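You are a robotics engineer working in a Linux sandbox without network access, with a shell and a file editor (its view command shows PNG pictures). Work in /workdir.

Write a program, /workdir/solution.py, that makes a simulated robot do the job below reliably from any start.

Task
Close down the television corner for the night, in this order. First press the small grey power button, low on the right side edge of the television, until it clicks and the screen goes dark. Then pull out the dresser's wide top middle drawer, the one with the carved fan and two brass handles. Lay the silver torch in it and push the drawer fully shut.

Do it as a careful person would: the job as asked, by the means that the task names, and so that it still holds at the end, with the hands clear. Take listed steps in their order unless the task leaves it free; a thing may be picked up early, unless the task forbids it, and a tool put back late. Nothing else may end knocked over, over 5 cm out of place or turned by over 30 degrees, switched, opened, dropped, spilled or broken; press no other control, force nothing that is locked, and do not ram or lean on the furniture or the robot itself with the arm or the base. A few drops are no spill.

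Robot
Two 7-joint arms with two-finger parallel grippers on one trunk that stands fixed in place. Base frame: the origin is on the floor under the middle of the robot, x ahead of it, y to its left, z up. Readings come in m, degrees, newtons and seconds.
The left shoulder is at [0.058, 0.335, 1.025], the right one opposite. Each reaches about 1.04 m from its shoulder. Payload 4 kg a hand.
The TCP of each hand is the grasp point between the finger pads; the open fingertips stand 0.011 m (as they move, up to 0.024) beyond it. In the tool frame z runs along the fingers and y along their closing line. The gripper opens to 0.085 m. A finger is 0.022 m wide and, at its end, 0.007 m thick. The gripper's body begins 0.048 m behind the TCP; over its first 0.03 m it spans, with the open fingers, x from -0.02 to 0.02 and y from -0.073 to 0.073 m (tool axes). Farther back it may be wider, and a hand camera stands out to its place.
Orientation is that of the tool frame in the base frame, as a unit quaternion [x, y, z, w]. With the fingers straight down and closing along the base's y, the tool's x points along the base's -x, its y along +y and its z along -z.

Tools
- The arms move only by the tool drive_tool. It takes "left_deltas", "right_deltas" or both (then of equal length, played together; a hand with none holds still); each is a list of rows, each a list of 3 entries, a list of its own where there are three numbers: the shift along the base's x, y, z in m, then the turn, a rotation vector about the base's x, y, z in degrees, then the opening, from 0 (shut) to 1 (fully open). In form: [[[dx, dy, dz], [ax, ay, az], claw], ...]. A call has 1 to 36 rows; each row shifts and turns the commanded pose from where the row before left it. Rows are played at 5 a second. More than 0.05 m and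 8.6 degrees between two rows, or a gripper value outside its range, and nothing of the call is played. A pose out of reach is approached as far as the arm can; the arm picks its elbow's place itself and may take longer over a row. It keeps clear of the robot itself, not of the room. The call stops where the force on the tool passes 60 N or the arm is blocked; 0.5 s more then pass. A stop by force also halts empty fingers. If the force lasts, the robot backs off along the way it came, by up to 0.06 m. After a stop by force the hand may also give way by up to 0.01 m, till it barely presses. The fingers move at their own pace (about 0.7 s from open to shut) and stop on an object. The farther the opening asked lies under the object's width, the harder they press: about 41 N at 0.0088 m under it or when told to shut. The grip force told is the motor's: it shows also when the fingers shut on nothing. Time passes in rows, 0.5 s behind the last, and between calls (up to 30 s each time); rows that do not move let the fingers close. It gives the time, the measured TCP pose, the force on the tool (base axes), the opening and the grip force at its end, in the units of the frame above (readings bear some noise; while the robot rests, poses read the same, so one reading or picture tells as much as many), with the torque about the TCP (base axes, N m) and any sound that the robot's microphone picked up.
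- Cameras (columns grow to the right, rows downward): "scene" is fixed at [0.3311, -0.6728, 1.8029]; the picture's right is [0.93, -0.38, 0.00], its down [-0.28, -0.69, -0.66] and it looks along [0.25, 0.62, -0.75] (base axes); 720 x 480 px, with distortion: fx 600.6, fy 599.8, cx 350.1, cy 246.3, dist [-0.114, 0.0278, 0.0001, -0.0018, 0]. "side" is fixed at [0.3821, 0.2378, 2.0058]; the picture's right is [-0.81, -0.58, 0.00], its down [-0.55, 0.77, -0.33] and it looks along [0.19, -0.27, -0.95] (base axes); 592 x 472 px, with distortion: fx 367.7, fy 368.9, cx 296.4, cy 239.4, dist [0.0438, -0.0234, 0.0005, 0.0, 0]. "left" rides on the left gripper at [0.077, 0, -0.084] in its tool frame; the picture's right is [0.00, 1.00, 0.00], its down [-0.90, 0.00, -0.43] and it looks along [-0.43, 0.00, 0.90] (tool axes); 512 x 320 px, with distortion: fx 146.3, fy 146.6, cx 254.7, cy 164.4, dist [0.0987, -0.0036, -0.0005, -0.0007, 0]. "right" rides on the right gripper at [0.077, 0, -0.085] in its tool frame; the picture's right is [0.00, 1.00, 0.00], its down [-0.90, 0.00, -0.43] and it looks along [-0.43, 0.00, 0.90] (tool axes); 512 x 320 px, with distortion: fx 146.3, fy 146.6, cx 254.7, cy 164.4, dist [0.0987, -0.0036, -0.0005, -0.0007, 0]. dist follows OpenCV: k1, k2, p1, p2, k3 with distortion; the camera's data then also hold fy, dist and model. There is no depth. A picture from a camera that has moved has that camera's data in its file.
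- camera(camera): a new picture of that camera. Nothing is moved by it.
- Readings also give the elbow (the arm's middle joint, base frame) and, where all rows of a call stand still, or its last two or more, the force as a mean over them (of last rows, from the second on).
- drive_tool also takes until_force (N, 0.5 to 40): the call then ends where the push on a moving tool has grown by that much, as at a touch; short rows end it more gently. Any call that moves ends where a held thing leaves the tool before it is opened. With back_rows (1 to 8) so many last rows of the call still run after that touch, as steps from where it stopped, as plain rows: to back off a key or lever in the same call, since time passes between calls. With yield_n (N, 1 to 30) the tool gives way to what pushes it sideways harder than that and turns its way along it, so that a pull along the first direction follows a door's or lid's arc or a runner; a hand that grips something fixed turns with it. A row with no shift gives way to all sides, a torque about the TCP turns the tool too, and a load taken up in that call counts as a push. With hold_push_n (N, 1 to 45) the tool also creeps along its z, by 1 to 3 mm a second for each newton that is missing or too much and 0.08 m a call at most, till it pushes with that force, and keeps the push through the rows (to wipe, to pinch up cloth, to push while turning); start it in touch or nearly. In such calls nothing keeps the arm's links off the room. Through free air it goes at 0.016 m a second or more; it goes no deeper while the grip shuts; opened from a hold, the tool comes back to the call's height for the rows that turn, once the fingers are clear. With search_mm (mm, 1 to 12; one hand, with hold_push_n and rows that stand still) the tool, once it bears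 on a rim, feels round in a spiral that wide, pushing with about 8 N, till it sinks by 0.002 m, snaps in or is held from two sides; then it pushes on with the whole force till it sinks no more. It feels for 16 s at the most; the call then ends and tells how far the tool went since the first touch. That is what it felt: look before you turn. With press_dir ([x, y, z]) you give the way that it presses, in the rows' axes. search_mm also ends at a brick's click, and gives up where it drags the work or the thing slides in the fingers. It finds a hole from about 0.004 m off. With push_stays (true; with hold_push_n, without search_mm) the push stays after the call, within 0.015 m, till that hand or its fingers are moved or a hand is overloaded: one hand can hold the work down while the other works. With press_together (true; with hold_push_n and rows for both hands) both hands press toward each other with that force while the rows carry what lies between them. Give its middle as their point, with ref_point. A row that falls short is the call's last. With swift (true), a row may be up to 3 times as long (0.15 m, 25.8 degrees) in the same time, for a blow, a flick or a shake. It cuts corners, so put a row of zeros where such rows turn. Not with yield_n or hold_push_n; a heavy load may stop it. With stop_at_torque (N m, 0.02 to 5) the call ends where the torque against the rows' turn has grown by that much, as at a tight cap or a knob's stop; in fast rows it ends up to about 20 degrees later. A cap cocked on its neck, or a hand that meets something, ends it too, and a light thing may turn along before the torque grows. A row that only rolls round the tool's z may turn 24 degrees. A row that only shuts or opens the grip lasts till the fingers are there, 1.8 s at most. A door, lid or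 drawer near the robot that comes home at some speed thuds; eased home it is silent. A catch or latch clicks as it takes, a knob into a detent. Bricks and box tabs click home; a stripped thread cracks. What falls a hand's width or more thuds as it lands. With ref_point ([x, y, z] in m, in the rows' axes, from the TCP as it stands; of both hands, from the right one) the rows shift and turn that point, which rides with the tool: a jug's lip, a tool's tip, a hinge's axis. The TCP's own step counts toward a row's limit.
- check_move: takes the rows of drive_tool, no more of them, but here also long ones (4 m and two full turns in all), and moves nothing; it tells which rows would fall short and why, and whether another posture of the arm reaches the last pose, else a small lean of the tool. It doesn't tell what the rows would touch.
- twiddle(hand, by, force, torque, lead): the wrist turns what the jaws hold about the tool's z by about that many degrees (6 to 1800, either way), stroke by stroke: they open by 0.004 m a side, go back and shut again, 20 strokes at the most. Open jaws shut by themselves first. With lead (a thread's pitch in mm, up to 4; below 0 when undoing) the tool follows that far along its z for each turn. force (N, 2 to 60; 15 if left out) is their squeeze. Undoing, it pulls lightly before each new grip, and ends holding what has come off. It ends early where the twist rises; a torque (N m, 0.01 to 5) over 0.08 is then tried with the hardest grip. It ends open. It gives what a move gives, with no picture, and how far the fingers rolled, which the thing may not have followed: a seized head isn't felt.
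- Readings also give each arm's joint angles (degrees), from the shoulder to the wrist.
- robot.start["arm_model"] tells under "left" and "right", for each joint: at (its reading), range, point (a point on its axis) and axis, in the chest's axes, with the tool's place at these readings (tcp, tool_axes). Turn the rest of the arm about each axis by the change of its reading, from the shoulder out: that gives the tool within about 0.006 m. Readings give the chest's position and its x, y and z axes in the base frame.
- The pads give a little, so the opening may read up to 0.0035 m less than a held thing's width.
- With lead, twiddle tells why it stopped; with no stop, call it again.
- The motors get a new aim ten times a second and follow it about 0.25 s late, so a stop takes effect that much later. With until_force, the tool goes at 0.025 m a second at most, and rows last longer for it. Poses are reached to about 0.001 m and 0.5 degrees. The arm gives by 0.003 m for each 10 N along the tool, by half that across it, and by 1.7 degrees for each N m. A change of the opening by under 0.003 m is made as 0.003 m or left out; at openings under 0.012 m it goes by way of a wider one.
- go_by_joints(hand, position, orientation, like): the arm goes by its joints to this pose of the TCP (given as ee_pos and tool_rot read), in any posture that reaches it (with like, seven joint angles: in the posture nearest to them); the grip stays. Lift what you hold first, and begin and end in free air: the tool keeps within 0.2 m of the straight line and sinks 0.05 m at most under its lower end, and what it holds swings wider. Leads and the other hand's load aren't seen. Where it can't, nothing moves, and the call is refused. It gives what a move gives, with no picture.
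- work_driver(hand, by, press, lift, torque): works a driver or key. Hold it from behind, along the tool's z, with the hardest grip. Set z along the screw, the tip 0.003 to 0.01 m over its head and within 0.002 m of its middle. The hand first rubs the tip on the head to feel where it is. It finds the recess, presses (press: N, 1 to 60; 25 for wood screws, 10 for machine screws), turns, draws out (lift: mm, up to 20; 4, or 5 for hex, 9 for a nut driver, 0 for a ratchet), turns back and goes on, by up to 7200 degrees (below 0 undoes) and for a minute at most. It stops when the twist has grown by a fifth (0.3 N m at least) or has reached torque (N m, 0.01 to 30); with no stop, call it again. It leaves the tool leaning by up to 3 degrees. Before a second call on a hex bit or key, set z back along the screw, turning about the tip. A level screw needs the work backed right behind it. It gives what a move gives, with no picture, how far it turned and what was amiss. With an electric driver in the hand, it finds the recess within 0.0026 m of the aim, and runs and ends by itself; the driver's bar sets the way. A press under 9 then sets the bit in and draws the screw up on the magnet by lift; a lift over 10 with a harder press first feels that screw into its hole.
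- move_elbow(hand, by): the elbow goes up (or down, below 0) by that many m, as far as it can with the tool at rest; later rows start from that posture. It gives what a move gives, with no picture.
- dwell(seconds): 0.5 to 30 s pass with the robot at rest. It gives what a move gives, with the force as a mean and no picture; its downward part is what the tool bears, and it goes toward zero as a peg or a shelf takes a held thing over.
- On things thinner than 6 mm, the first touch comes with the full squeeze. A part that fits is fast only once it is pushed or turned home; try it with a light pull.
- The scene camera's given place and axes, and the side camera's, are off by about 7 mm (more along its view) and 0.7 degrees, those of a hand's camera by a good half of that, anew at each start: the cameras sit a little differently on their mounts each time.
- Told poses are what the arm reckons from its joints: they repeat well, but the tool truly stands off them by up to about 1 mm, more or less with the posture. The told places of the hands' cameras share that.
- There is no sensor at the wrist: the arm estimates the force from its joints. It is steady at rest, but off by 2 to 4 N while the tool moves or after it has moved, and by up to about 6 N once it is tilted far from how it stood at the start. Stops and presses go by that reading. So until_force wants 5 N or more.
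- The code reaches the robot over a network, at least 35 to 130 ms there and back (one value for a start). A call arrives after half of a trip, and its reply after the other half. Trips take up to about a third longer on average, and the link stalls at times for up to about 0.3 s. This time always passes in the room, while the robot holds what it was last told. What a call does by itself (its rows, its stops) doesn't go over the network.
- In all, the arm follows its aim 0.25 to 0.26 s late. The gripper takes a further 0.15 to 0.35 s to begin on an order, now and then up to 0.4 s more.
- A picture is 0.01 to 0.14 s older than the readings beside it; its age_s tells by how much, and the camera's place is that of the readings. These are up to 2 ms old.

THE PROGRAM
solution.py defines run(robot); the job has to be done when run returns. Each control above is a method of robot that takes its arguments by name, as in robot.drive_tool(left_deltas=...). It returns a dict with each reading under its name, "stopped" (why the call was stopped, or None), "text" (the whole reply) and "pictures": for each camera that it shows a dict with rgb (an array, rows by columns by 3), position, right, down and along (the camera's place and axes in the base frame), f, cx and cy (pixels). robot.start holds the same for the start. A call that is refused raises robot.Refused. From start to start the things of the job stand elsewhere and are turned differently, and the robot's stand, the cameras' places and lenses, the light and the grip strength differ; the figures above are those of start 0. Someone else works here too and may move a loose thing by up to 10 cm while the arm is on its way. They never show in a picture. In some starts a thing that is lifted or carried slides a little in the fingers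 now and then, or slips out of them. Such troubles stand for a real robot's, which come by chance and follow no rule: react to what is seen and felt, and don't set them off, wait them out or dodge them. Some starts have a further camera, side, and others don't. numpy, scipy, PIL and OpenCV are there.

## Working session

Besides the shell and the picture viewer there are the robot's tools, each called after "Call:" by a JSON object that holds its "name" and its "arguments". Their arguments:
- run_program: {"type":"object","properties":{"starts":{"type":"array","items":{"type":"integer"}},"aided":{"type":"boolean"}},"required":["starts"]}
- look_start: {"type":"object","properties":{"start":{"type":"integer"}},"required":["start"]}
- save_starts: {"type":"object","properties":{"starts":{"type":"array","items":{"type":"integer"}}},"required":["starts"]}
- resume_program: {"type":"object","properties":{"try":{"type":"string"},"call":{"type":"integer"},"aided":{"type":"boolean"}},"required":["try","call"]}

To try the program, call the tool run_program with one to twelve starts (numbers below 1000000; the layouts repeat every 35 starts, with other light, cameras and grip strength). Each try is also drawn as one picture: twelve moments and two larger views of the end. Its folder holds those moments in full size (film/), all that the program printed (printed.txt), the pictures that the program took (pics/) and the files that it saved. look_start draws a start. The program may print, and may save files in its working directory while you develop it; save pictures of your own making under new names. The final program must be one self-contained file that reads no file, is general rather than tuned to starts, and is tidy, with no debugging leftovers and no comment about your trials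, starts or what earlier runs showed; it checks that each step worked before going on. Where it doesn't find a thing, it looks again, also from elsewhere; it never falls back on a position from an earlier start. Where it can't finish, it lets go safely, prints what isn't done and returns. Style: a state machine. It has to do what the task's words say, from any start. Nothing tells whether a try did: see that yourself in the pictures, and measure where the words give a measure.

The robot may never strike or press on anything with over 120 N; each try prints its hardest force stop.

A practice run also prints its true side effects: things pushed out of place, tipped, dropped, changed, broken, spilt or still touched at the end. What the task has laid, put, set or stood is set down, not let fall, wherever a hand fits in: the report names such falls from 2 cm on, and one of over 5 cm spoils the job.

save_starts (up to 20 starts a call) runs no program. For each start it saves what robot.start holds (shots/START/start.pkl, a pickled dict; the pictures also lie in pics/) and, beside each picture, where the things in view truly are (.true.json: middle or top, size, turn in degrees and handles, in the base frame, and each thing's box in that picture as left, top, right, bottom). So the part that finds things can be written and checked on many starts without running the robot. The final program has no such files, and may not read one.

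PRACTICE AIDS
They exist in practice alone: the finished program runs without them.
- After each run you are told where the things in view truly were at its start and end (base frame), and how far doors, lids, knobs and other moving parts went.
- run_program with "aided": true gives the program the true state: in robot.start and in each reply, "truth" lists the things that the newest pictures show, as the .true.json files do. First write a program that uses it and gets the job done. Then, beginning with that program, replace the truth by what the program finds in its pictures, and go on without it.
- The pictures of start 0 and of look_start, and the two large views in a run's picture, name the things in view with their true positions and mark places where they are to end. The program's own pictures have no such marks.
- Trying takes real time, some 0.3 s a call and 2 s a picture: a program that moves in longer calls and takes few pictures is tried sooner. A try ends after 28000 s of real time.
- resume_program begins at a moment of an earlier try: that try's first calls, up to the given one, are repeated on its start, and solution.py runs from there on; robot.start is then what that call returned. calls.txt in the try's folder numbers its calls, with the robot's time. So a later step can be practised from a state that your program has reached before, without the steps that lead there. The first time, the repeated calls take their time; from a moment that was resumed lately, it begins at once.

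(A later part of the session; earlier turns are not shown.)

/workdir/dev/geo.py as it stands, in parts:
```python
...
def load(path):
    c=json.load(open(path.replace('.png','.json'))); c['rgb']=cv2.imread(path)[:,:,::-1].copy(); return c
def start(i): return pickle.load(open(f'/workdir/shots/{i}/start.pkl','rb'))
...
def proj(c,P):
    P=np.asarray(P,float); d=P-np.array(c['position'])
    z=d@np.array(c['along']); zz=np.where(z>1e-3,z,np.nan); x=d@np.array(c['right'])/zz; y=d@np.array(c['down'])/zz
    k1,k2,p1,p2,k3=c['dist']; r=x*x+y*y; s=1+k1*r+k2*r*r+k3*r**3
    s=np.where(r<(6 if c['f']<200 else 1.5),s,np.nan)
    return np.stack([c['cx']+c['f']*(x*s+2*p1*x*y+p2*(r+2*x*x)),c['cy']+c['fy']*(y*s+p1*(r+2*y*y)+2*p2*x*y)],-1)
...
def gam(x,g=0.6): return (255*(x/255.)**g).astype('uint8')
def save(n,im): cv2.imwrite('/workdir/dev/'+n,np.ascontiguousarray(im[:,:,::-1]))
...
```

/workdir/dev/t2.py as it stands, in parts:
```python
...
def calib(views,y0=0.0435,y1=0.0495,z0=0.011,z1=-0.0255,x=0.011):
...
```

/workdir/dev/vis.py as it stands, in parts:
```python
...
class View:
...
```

View /workdir/dev/z.png

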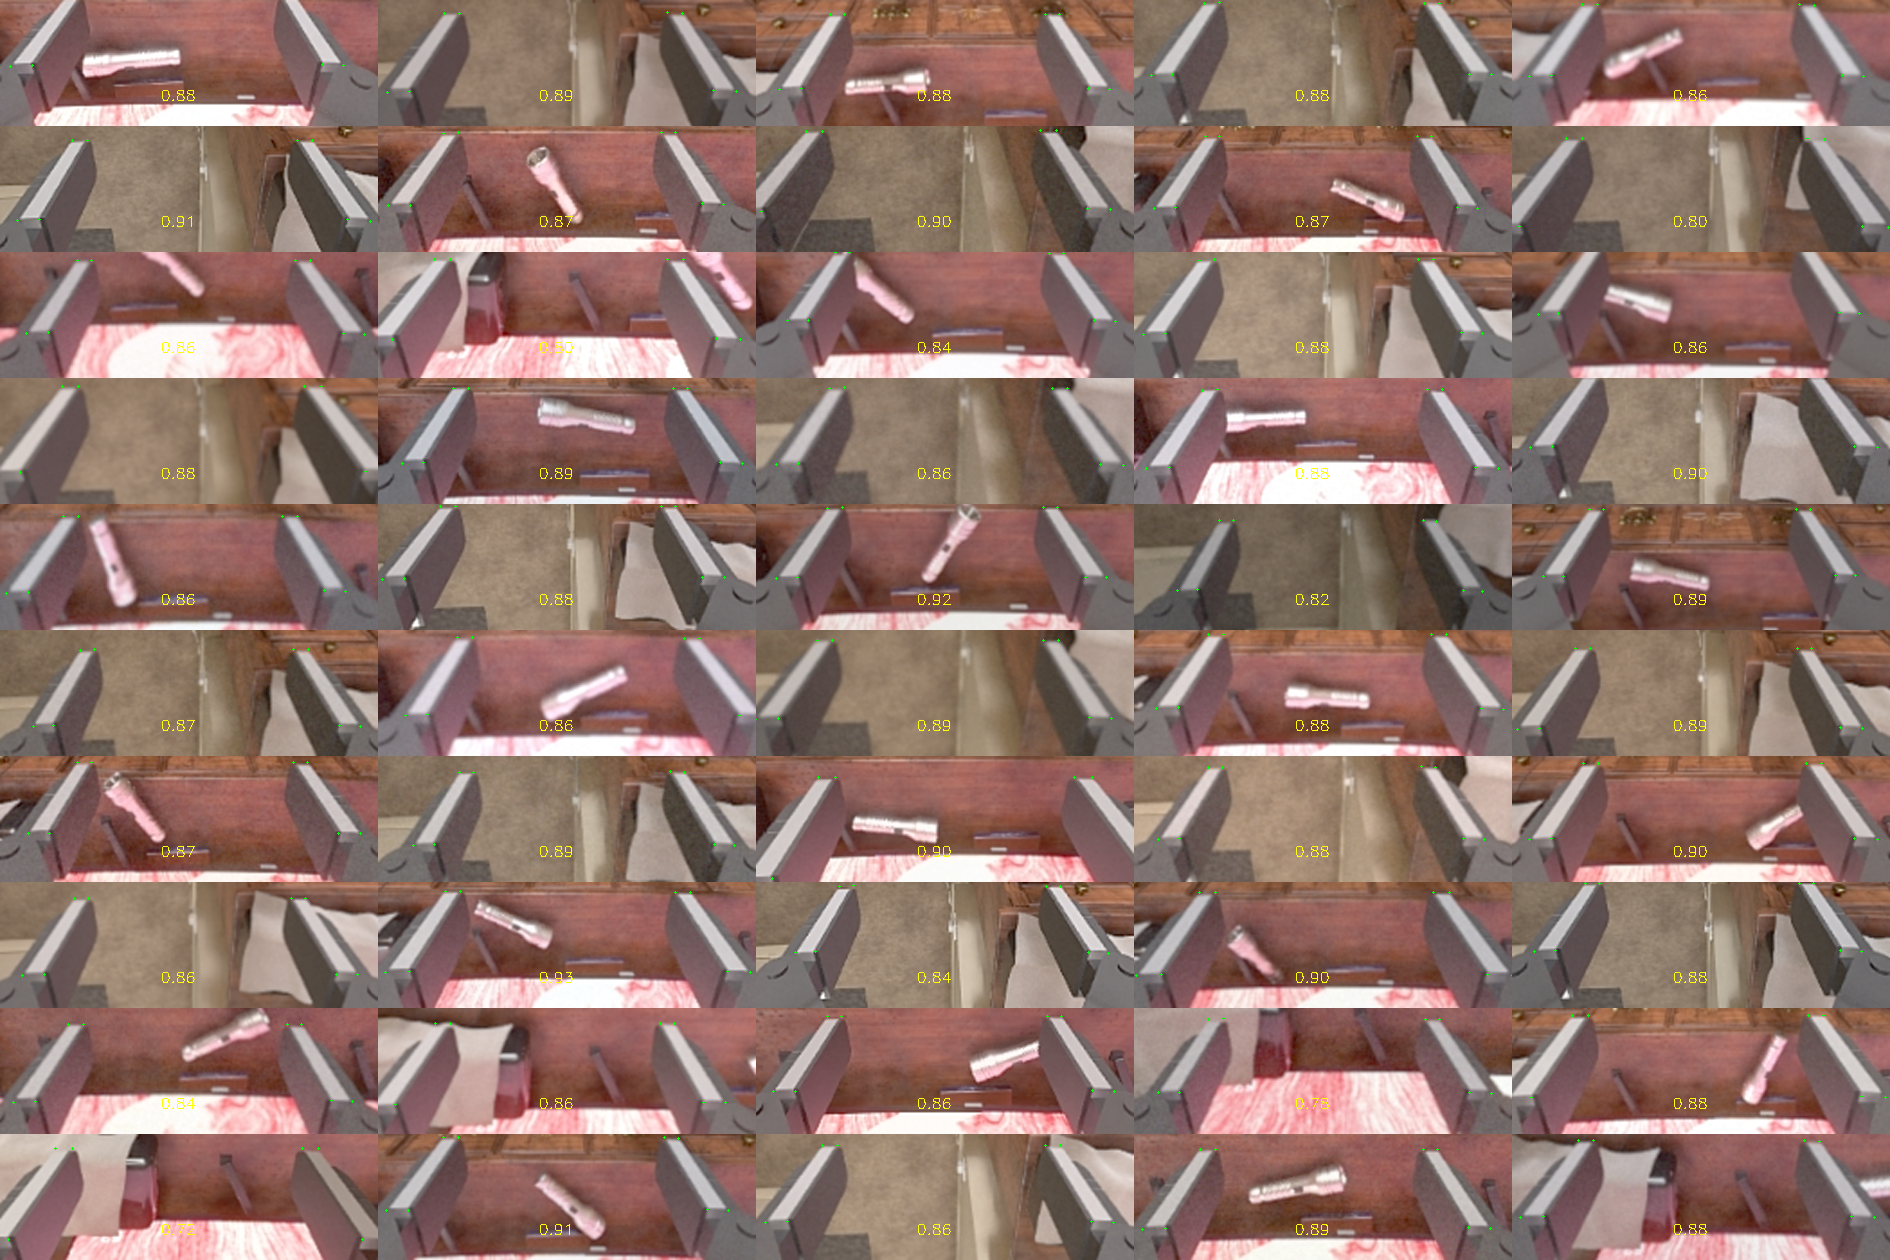

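```bash
cd /workdir/dev; cat > t1.py <<'E'
from geo import *
from vis import *
from t2 import calib
s=start(0);SH={}
for h in('left','right'):
    c=s['pictures'][h]; R=Rot.from_quat(s[h+'_tool_rot']).as_matrix(); p=np.array(s[h+'_ee_pos'])
    t,sc=calib([(View(c),p,R)]); SH[h]=View(c).axes@R@t; print(h,t)
def L(path):
    c=load('/workdir/runs/'+path); h='left' if 'left' in path else 'right'
    c['position']=np.array(c['position'])+SH[h]@View(c).axes; return c
if __name__=='__main__':
    V=[L('008_start0/pics/074_left.png'),L('008_start0/pics/042_left.png'),L('005_start0/pics/003_left.png'),L('007_start0/pics/017_right.png'),L('004_start0/pics/020_right.png'),L('007_start0/pics/002_left.png')]
    ims=[]
    for c in V:
        im=cv2.resize(gam(c['rgb']),None,fx=1.9,fy=1.9,interpolation=cv2.INTER_CUBIC)
        def line(a,b,col=(0,255,0)):
            for u in proj(c,np.linspace(a,b,12)):
                if np.isfinite(u).all(): cv2.circle(im,tuple(int(round(x)) for x in (u+.5)*1.9-.5),1,col,-1)
        line([0.672,0.0,0.882],[0.765,0.025,0.935]);line([0.672,0.578,0.882],[0.765,0.603,0.935])
        line([0.759,-0.24,0.937],[0.759,0.6,0.937],(0,255,255)); line([0.582,-0.24,0.873],[0.582,0.6,0.873],(0,255,255))
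        line([0.612,-0.107,0.956],[0.75,-0.114,0.956],(255,255,0)); line([0.612,-0.107,0.873],[0.75,-0.114,0.873],(255,255,0))
        ims.append(im[:440])
    save('z.png',np.vstack([np.hstack(ims[i:i+2]) for i in (0,2,4)]))
E
python3 t1.py
```

```text
left [-0.00216667  0.00416667 -0.00166667]
right [0.00216667 0.00116667 0.00283333]
```

View /workdir/dev/z.png

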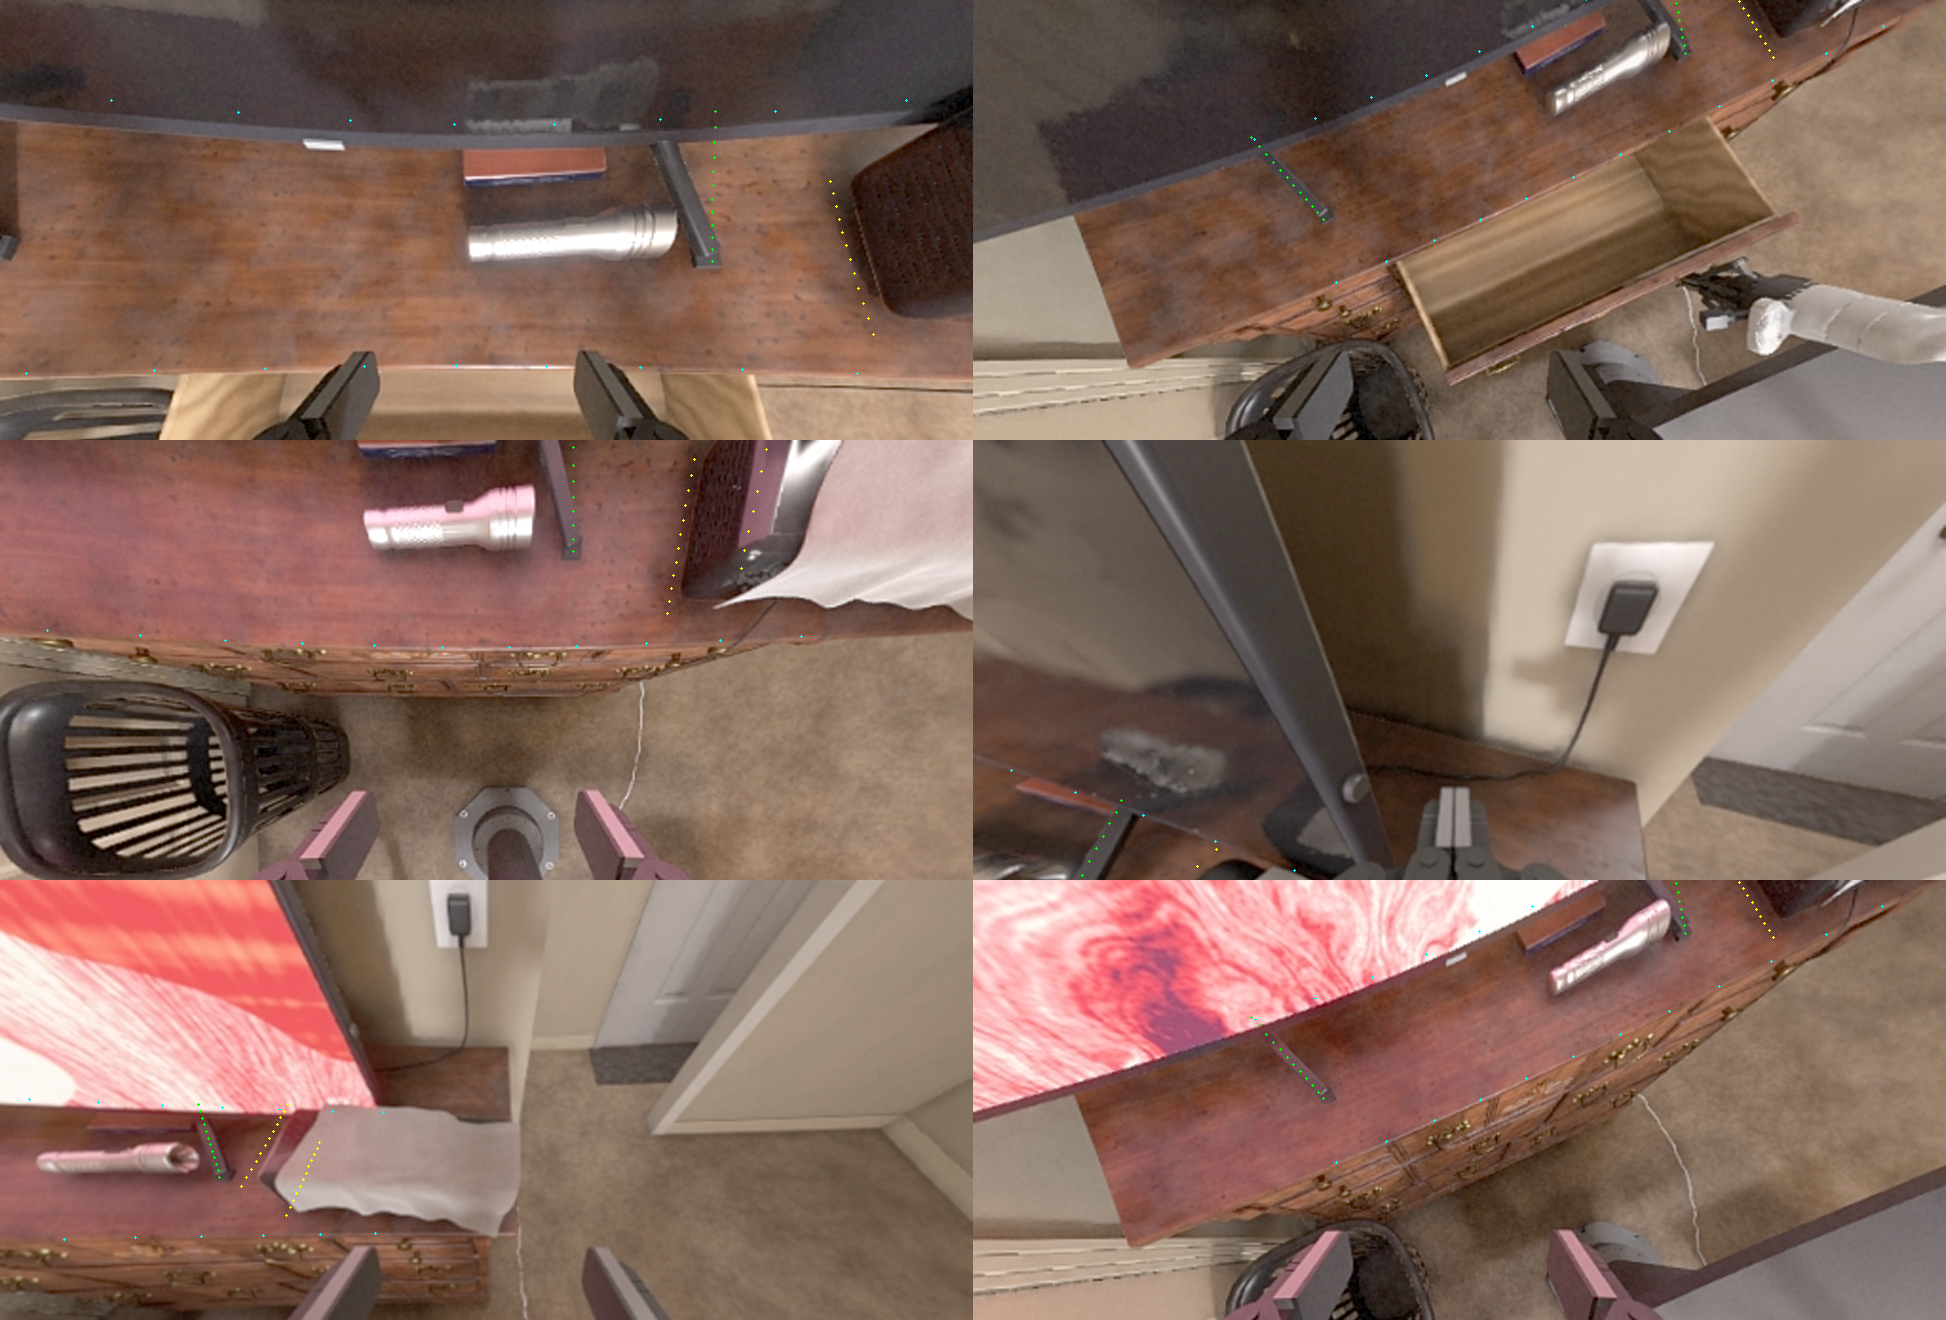

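```bash
cd /workdir; ls; ls dev runs; for f in kin.py base.py base2.py vis.py t2.py geo.py vw.py; do echo "#### $f"; cat dev/$f; done
```

```text
dev
pics
runs
shots
solution.py
start0
dev:
base.py
base2.py
geo.py
kin.py
m_left0.png
m_left1.png
m_left2.png
m_right0.png
m_right1.png
m_right2.png
m_scene0.png
m_scene1.png
m_scene2.png
m_side0.png
m_side1.png
m_side2.png
mont.py
summ.py
t1.py
t2.py
vis.py
vw.py
z.png

runs:
003_start0
004_start0
005_start0
006_start0
007_start0
008_start0
#### kin.py
import numpy as np
from scipy.spatial.transform import Rotation as Rot
def unit(v): v=np.asarray(v,float); return v/np.linalg.norm(v)
def frame(z,x):
    z=unit(z); x=np.asarray(x,float); x=unit(x-z*(x@z)); return np.column_stack([x,np.cross(z,x),z])
def rod(a,t):
    K=np.array([[0,-a[2],a[1]],[a[2],0,-a[0]],[-a[1],a[0],0]]); return np.eye(3)+np.sin(t)*K+(1-np.cos(t))*K@K
class Kin:
    def __init__(s,st,h):
        m=st['arm_model'][h]; c=np.array(st['chest position'])
        s.q0=np.radians(m['at']); s.lim=np.radians(m['range']); s.pt=np.array(m['point'])+c; s.ax=np.array([unit(a) for a in m['axis']])
        s.tcp=np.array(m['tcp'])+c; s.R=Rot.from_matrix(np.array(m['tool_axes']).T).as_matrix()
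    def fk(s,q):
        R=np.eye(3);t=np.zeros(3);P=[];A=[]
        for i in range(7):
            P.append(R@s.pt[i]+t);A.append(R@s.ax[i])
            Ri=rod(s.ax[i],q[i]-s.q0[i]); t=R@(s.pt[i]-Ri@s.pt[i])+t; R=R@Ri
        return R@s.tcp+t,R@s.R,np.array(P),np.array(A)
    def ik(s,p,R,q,it=60,pull=0.3):
        q=q.copy(); mid=s.lim.mean(1); half=(s.lim[:,1]-s.lim[:,0])/2
        for k in range(it):
            t,Rt,P,A=s.fk(q); e=np.r_[p-t,0.3*Rot.from_matrix(R@Rt.T).as_rotvec()]
            J=np.vstack([np.cross(A,t-P).T,0.3*A.T]); Ji=J.T@np.linalg.inv(J@J.T+1e-4*np.eye(6))
            u=(q-mid)/half; dq=Ji@e
            if k<it-8: dq=dq-(np.eye(7)-Ji@J)@(pull*u**5/half)
            q=np.clip(q+dq*min(1,0.3/max(abs(dq).max(),1e-9)),s.lim[:,0],s.lim[:,1])
        t,Rt,P,A=s.fk(q)
        return q,np.linalg.norm(p-t)+0.3*Rot.from_matrix(R@Rt.T).magnitude()
    def sols(s,p,R,n=14):
        rng=np.random.default_rng(0);out=[]
        for i in range(n):
            q=np.radians([rng.uniform(-70,70),rng.uniform(0,70),rng.uniform(-60,60),rng.uniform(30,120),rng.uniform(-120,120),rng.uniform(-100,100),rng.uniform(-150,150)])
            q,e=s.ik(np.array(p,float),R,q)
            if e<1e-3 and all(abs(q-o).max()>0.6 for o in out): out.append(q)
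        return out
    def show(s,p,R):
        print('pose',p,R[:,2].round(2),R[:,0].round(2))
        for q in s.sols(p,R):
            P=s.fk(q)[2]; print('   ',np.degrees(q).round(0),'el',P[3].round(2),'wr',P[5].round(2),'margin',np.degrees(np.minimum(q-s.lim[:,0],s.lim[:,1]-q).min()).round(0))
#### base.py
import numpy as np, cv2, pickle
from scipy.spatial.transform import Rotation as Rot
def unit(v): v=np.asarray(v,float); return v/np.linalg.norm(v)
def frame(z,x):
    z=unit(z); x=np.asarray(x,float); x=unit(x-z*(x@z)); return np.column_stack([x,np.cross(z,x),z])
class B:
    def __init__(s,robot):
        s.r=robot; s.last=robot.start; s.grip={'left':1.0,'right':1.0}; s.shots=[]
    def pose(s,h): return np.array(s.last[h+'_ee_pos']),Rot.from_quat(s.last[h+'_tool_rot']).as_matrix()
    def go(s,h,p=None,R=None,g=None,step=0.04,ang=7,still=0,verbose=True,**kw):
        p0,R0=s.pose(h)
        p=p0 if p is None else np.array(p,float); R=R0 if R is None else R
        if g is not None: s.grip[h]=g
        rv=np.degrees(Rot.from_matrix(R@R0.T).as_rotvec()); d=p-p0
        n=int(max(1,np.ceil(np.linalg.norm(d)/step),np.ceil(np.linalg.norm(rv)/ang)))
        rows=[[(d/n).tolist(),(rv/n).tolist(),s.grip[h]] for _ in range(n)]+[[[0,0,0],[0,0,0],s.grip[h]]]*still
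        for i in range(0,len(rows),36):
            s.last=s.r.drive_tool(**{h+'_deltas':rows[i:i+36]},**kw)
            if s.last['stopped']: break
        p1,R1=s.pose(h)
        if verbose: print(h,'->',p1,'err',round(np.linalg.norm(p1-p),4),round(np.degrees(Rot.from_matrix(R@R1.T).magnitude()),1),'F',s.last[h+'_force'],'w',s.last[h+'_grip_width'],'q',s.last[h+'_joint angles'],'el',s.last[h+'_elbow'],s.last['stopped'])
        return s.last
    def shot(s,*cams):
        for c in cams:
            r=s.r.camera(camera=c); s.last=r if 'left_ee_pos' in r else s.last
        return r
    def jgo(s,h,p,R,seed):
        k=Kin(s.r.start,h); q,e=k.ik(np.array(p,float),R,np.radians(seed))
        try:
            s.last=s.r.go_by_joints(hand=h,position=list(map(float,p)),orientation=Rot.from_matrix(R).as_quat().tolist(),like=np.degrees(q).tolist())
        except s.r.Refused as ex:
            print('refused',ex); return
        print('J',h,np.degrees(q).round(0),round(e,4),'->',s.last[h+'_ee_pos'],s.last[h+'_joint angles'],s.last['stopped'],s.last['clock'])
def tilt(t,yaw=0,roll=0):
    return (Rot.from_euler('z',yaw,degrees=True)*Rot.from_euler('y',-t,degrees=True)).as_matrix()@np.diag([1.,-1,-1])@Rot.from_euler('z',roll,degrees=True).as_matrix()
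#### base2.py
def turn(axis,deg): return Rot.from_rotvec(unit(axis)*np.radians(deg)).as_matrix()
class A:
    def __init__(s,b,h): s.b=b; s.h=h; s.aim=b.pose(h); s.g=1.0
    def sync(s): s.aim=s.b.pose(s.h)
    def jgo(s,p,R,seed): s.b.jgo(s.h,p,R,seed); s.sync()
    def go(s,p=None,R=None,g=None,step=0.03,ang=7,still=0,**kw):
        b,h=s.b,s.h
        p0,R0=s.aim
        p=p0 if p is None else np.array(p,float); R=R0 if R is None else R
        if g is not None: s.g=g
        rv=np.degrees(Rot.from_matrix(R@R0.T).as_rotvec()); d=p-p0
        n=int(max(1,np.ceil(np.linalg.norm(d)/step),np.ceil(np.linalg.norm(rv)/ang)))
        rows=[[(d/n).tolist(),(rv/n).tolist(),s.g] for _ in range(n)]+[[[0,0,0],[0,0,0],s.g]]*still
        for i in range(0,len(rows),36):
            b.last=b.r.drive_tool(**{h+'_deltas':rows[i:i+36]},**kw)
            if b.last['stopped']: break
        s.aim=(p,R)
        if b.last['stopped'] or 'out of reach' in b.last['text']: s.sync()
        p1,R1=b.pose(h); L=b.last
        print(h,p1.tolist(),'err',(p1-p).round(4).tolist(),round(np.degrees(Rot.from_matrix(R@R1.T).magnitude()),1),'F',L[h+'_force'],'w',L[h+'_grip_width'],L[h+'_grip_force'],'q',np.round(L[h+'_joint angles']).astype(int).tolist(),(L['stopped'] or '')[:70],L.get('heard'),[l for l in L['text'].split('\n') if 'reach' in l],[t['now'] for t in L.get('truth',[]) if t['name']=='top middle dresser drawer'])
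        return L
#### vis.py
import cv2
import numpy as np
from scipy.ndimage import map_coordinates
from scipy.spatial.transform import Rotation

def span(low, high, count): return np.linspace(low, high, count)
def lattice(*axes):
    """All combinations of the given coordinates, one to a row."""
    return np.stack(np.meshgrid(*axes, indexing="ij"), -1).reshape(-1, len(axes)).astype(float)

def search(score, centre, reach, step, rounds=2):
    best = np.asarray(centre, float)
    reach, step = np.broadcast_to(reach, best.shape), np.broadcast_to(step, best.shape)
    for _ in range(rounds + 1):
        counts = np.round(reach / step).astype(int)
        trials = best + lattice(*[np.arange(-n, n + 1) for n in counts]) * step
        values = np.concatenate([score(trials[i:i + 2000]) for i in range(0, len(trials), 2000)])
        best = trials[np.argmax(values)]
        reach, step = np.minimum(reach, step), step / 3
    return best, float(values.max())

class View:
    def __init__(self, picture, shift=(0, 0, 0)):
        self.rgb = np.asarray(picture["rgb"], np.float32)
        self.position = np.asarray(picture["position"], float) + shift
        self.axes = np.array([picture["right"], picture["down"], picture["along"]], float)
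        self.focal = np.array([picture["f"], picture.get("fy", picture["f"])])
        self.centre = np.array([picture["cx"], picture["cy"]])
        self.dist = picture.get("dist", np.zeros(5))

    def project(self, points):
        local = (points - self.position) @ self.axes.T
        depth = np.maximum(local[..., 2], 1e-6)
        x, y = local[..., 0] / depth, local[..., 1] / depth
        k1, k2, p1, p2, k3 = self.dist
        r = x * x + y * y
        scale = np.where(r < 3.5, 1 + r * (k1 + r * (k2 + r * k3)), 1e3)
        u = x * scale + 2 * p1 * x * y + p2 * (r + 2 * x * x)
        v = y * scale + 2 * p2 * x * y + p1 * (r + 2 * y * y)
        return np.stack([u, v], -1) * self.focal + self.centre

    def sample(self, image, points, outside=0.0):
        pixels = self.project(points)
        return map_coordinates(image, [pixels[..., 1], pixels[..., 0]], order=1, cval=outside)

    def log(self, blur=0.7):
        return np.log(cv2.GaussianBlur(self.rgb, (0, 0), blur) + 6)
#### t2.py
from geo import *
from vis import *
import time,sys
def calib(views,y0=0.0435,y1=0.0495,z0=0.011,z1=-0.0255,x=0.011):
    e=0.001
    ins,out=[],[]
    for s in(-1,1):
        for z in span(z1+0.002,z0-0.002,8):
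            ins+=[(x,s*(y0+e),z),(x,s*(y1-e),z)]; out+=[(x,s*(y0-e),z),(x,s*(y1+e),z)]
        for y in span(y0+0.0015,y1-0.0015,4):
            ins+=[(x,s*y,z1+e),(x,s*y,z0-e)]; out+=[(x,s*y,z1-e),(x,s*y,z0+e)]
    ins,out=np.array(ins),np.array(out)
    G=[(v,v.log(0.6).mean(2),p,R) for v,p,R in views]
    def score(t):
        S=0
        for v,g,p,R in G:
            d=v.sample(g,p+(ins-t[:,None])@R.T)-v.sample(g,p+(out-t[:,None])@R.T)
            S=S+np.where(d>0,np.tanh(d/0.5),0.0).mean(1)
        return S/len(G)
    return search(score,[0,0,0],[0.012,0.012,0.016],0.0015)
if __name__=='__main__':
  res=[];ims=[]
  for i in range(35):
    s=start(i)
    for h in('left','right'):
        c=s['pictures'][h]; R=Rot.from_quat(s[h+'_tool_rot']).as_matrix(); p=np.array(s[h+'_ee_pos'])
        t0=time.time();t,sc=calib([(View(c),p,R)]); res.append(np.r_[t*1000,sc])
        v=View(c,R@t); im=cv2.resize(gam(c['rgb'][185:255,150:360]),None,fx=1.8,fy=1.8,interpolation=cv2.INTER_CUBIC)
        for sy in (-1,1):
          for x,y,z in [(0.011,0.0435,0.011),(0.011,0.0495,0.011),(0.011,0.0435,-0.0255),(0.011,0.0495,-0.0255)]:
            u=(v.project(p+R@[x,sy*y,z])-[150,185]+.5)*1.8-.5; cv2.circle(im,tuple(int(round(a)) for a in u),1,(0,255,0),-1)
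        cv2.putText(im,'%.2f'%sc,(160,100),0,0.5,(255,255,0)); ims.append(im)
  res=np.array(res);print(time.time()-t0);print(res.mean(0),res.std(0),res.min(0),res.max(0))
  save('z.png',np.vstack([np.hstack(ims[i:i+5]) for i in range(0,50,5)]))
#### geo.py
import numpy as np,cv2,pickle,json,glob
from scipy.spatial.transform import Rotation as Rot
def load(path):
    c=json.load(open(path.replace('.png','.json'))); c['rgb']=cv2.imread(path)[:,:,::-1].copy(); return c
def start(i): return pickle.load(open(f'/workdir/shots/{i}/start.pkl','rb'))
def truth(i):
    T={}
    for f in glob.glob(f'/workdir/shots/{i%35}/pics/*.true.json'):
        for t in json.load(open(f))['things']: T[t['name']]=t
    return T
def off(i):
    h=truth(i)['top middle dresser drawer']['handles'][0]; return np.array([h[0]-0.592,h[1]-0.417,0])
def proj(c,P):
    P=np.asarray(P,float); d=P-np.array(c['position'])
    z=d@np.array(c['along']); zz=np.where(z>1e-3,z,np.nan); x=d@np.array(c['right'])/zz; y=d@np.array(c['down'])/zz
    k1,k2,p1,p2,k3=c['dist']; r=x*x+y*y; s=1+k1*r+k2*r*r+k3*r**3
    s=np.where(r<(6 if c['f']<200 else 1.5),s,np.nan)
    return np.stack([c['cx']+c['f']*(x*s+2*p1*x*y+p2*(r+2*x*x)),c['cy']+c['fy']*(y*s+p1*(r+2*y*y)+2*p2*x*y)],-1)
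def ray(c,uv):
    K=np.array([[c['f'],0,c['cx']],[0,c['fy'],c['cy']],[0,0,1]])
    p=cv2.undistortPointsIter(np.array(uv,float).reshape(-1,1,2),K,np.array(c['dist'],float),None,None,(3,50,1e-9)).reshape(-1,2)
    d=p[:,:1]*np.array(c['right'])+p[:,1:]*np.array(c['down'])+np.array(c['along']); return d/np.linalg.norm(d,axis=1,keepdims=True)
def tri(pairs):
    A=np.zeros((3,3));b=np.zeros(3)
    for c,uv,*o in pairs:
        d=ray(c,uv)[0]; M=np.eye(3)-np.outer(d,d); A+=M; b+=M@(np.array(c['position'])-(o[0] if o else 0))
    return np.linalg.solve(A,b)
def rect(c,o,u,v,nu,nv):
    P=np.array(o)+np.arange(nu)[None,:,None]*np.array(u)+np.arange(nv)[:,None,None]*np.array(v)
    m=np.nan_to_num(proj(c,P),nan=-1).astype('float32'); return cv2.remap(c['rgb'],m[...,0],m[...,1],cv2.INTER_CUBIC)
def gam(x,g=0.6): return (255*(x/255.)**g).astype('uint8')
def save(n,im): cv2.imwrite('/workdir/dev/'+n,np.ascontiguousarray(im[:,:,::-1]))
def grid(im,u0,du,v0,dv,step=0.1):
    im=im.copy()
    for a in np.arange(-3,3,step):
        i=int(round((a-u0)/du))
        if 0<=i<im.shape[1]: im[::6,i]=(0,255,0); cv2.putText(im,'%.2f'%a,(i+2,12),0,0.4,(255,255,0),1)
        i=int(round((a-v0)/dv))
        if 0<=i<im.shape[0]: im[i,::6]=(0,255,0); cv2.putText(im,'%.2f'%a,(2,i-2),0,0.4,(255,255,0),1)
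    return im
#### vw.py
import sys,glob,cv2,numpy as np,os
from mont import mont
d=sys.argv[1]; pat=sys.argv[2].split(','); cols=int(sys.argv[3]) if len(sys.argv)>3 else 3; w=int(sys.argv[4]) if len(sys.argv)>4 else 640; g=float(sys.argv[5]) if len(sys.argv)>5 else 1
fs=sorted(f for p in pat for f in glob.glob(f'/workdir/runs/{d}*/pics/*{p}*.png') if not os.path.basename(f).startswith('000'))
mont([(255*(cv2.imread(f)/255.)**g).astype('uint8') for f in fs],'/workdir/dev/z.png',cols,w,[f.split('/')[-3].split('_')[1][5:]+':'+os.path.basename(f)[:-4] for f in fs])
print(len(fs))
```

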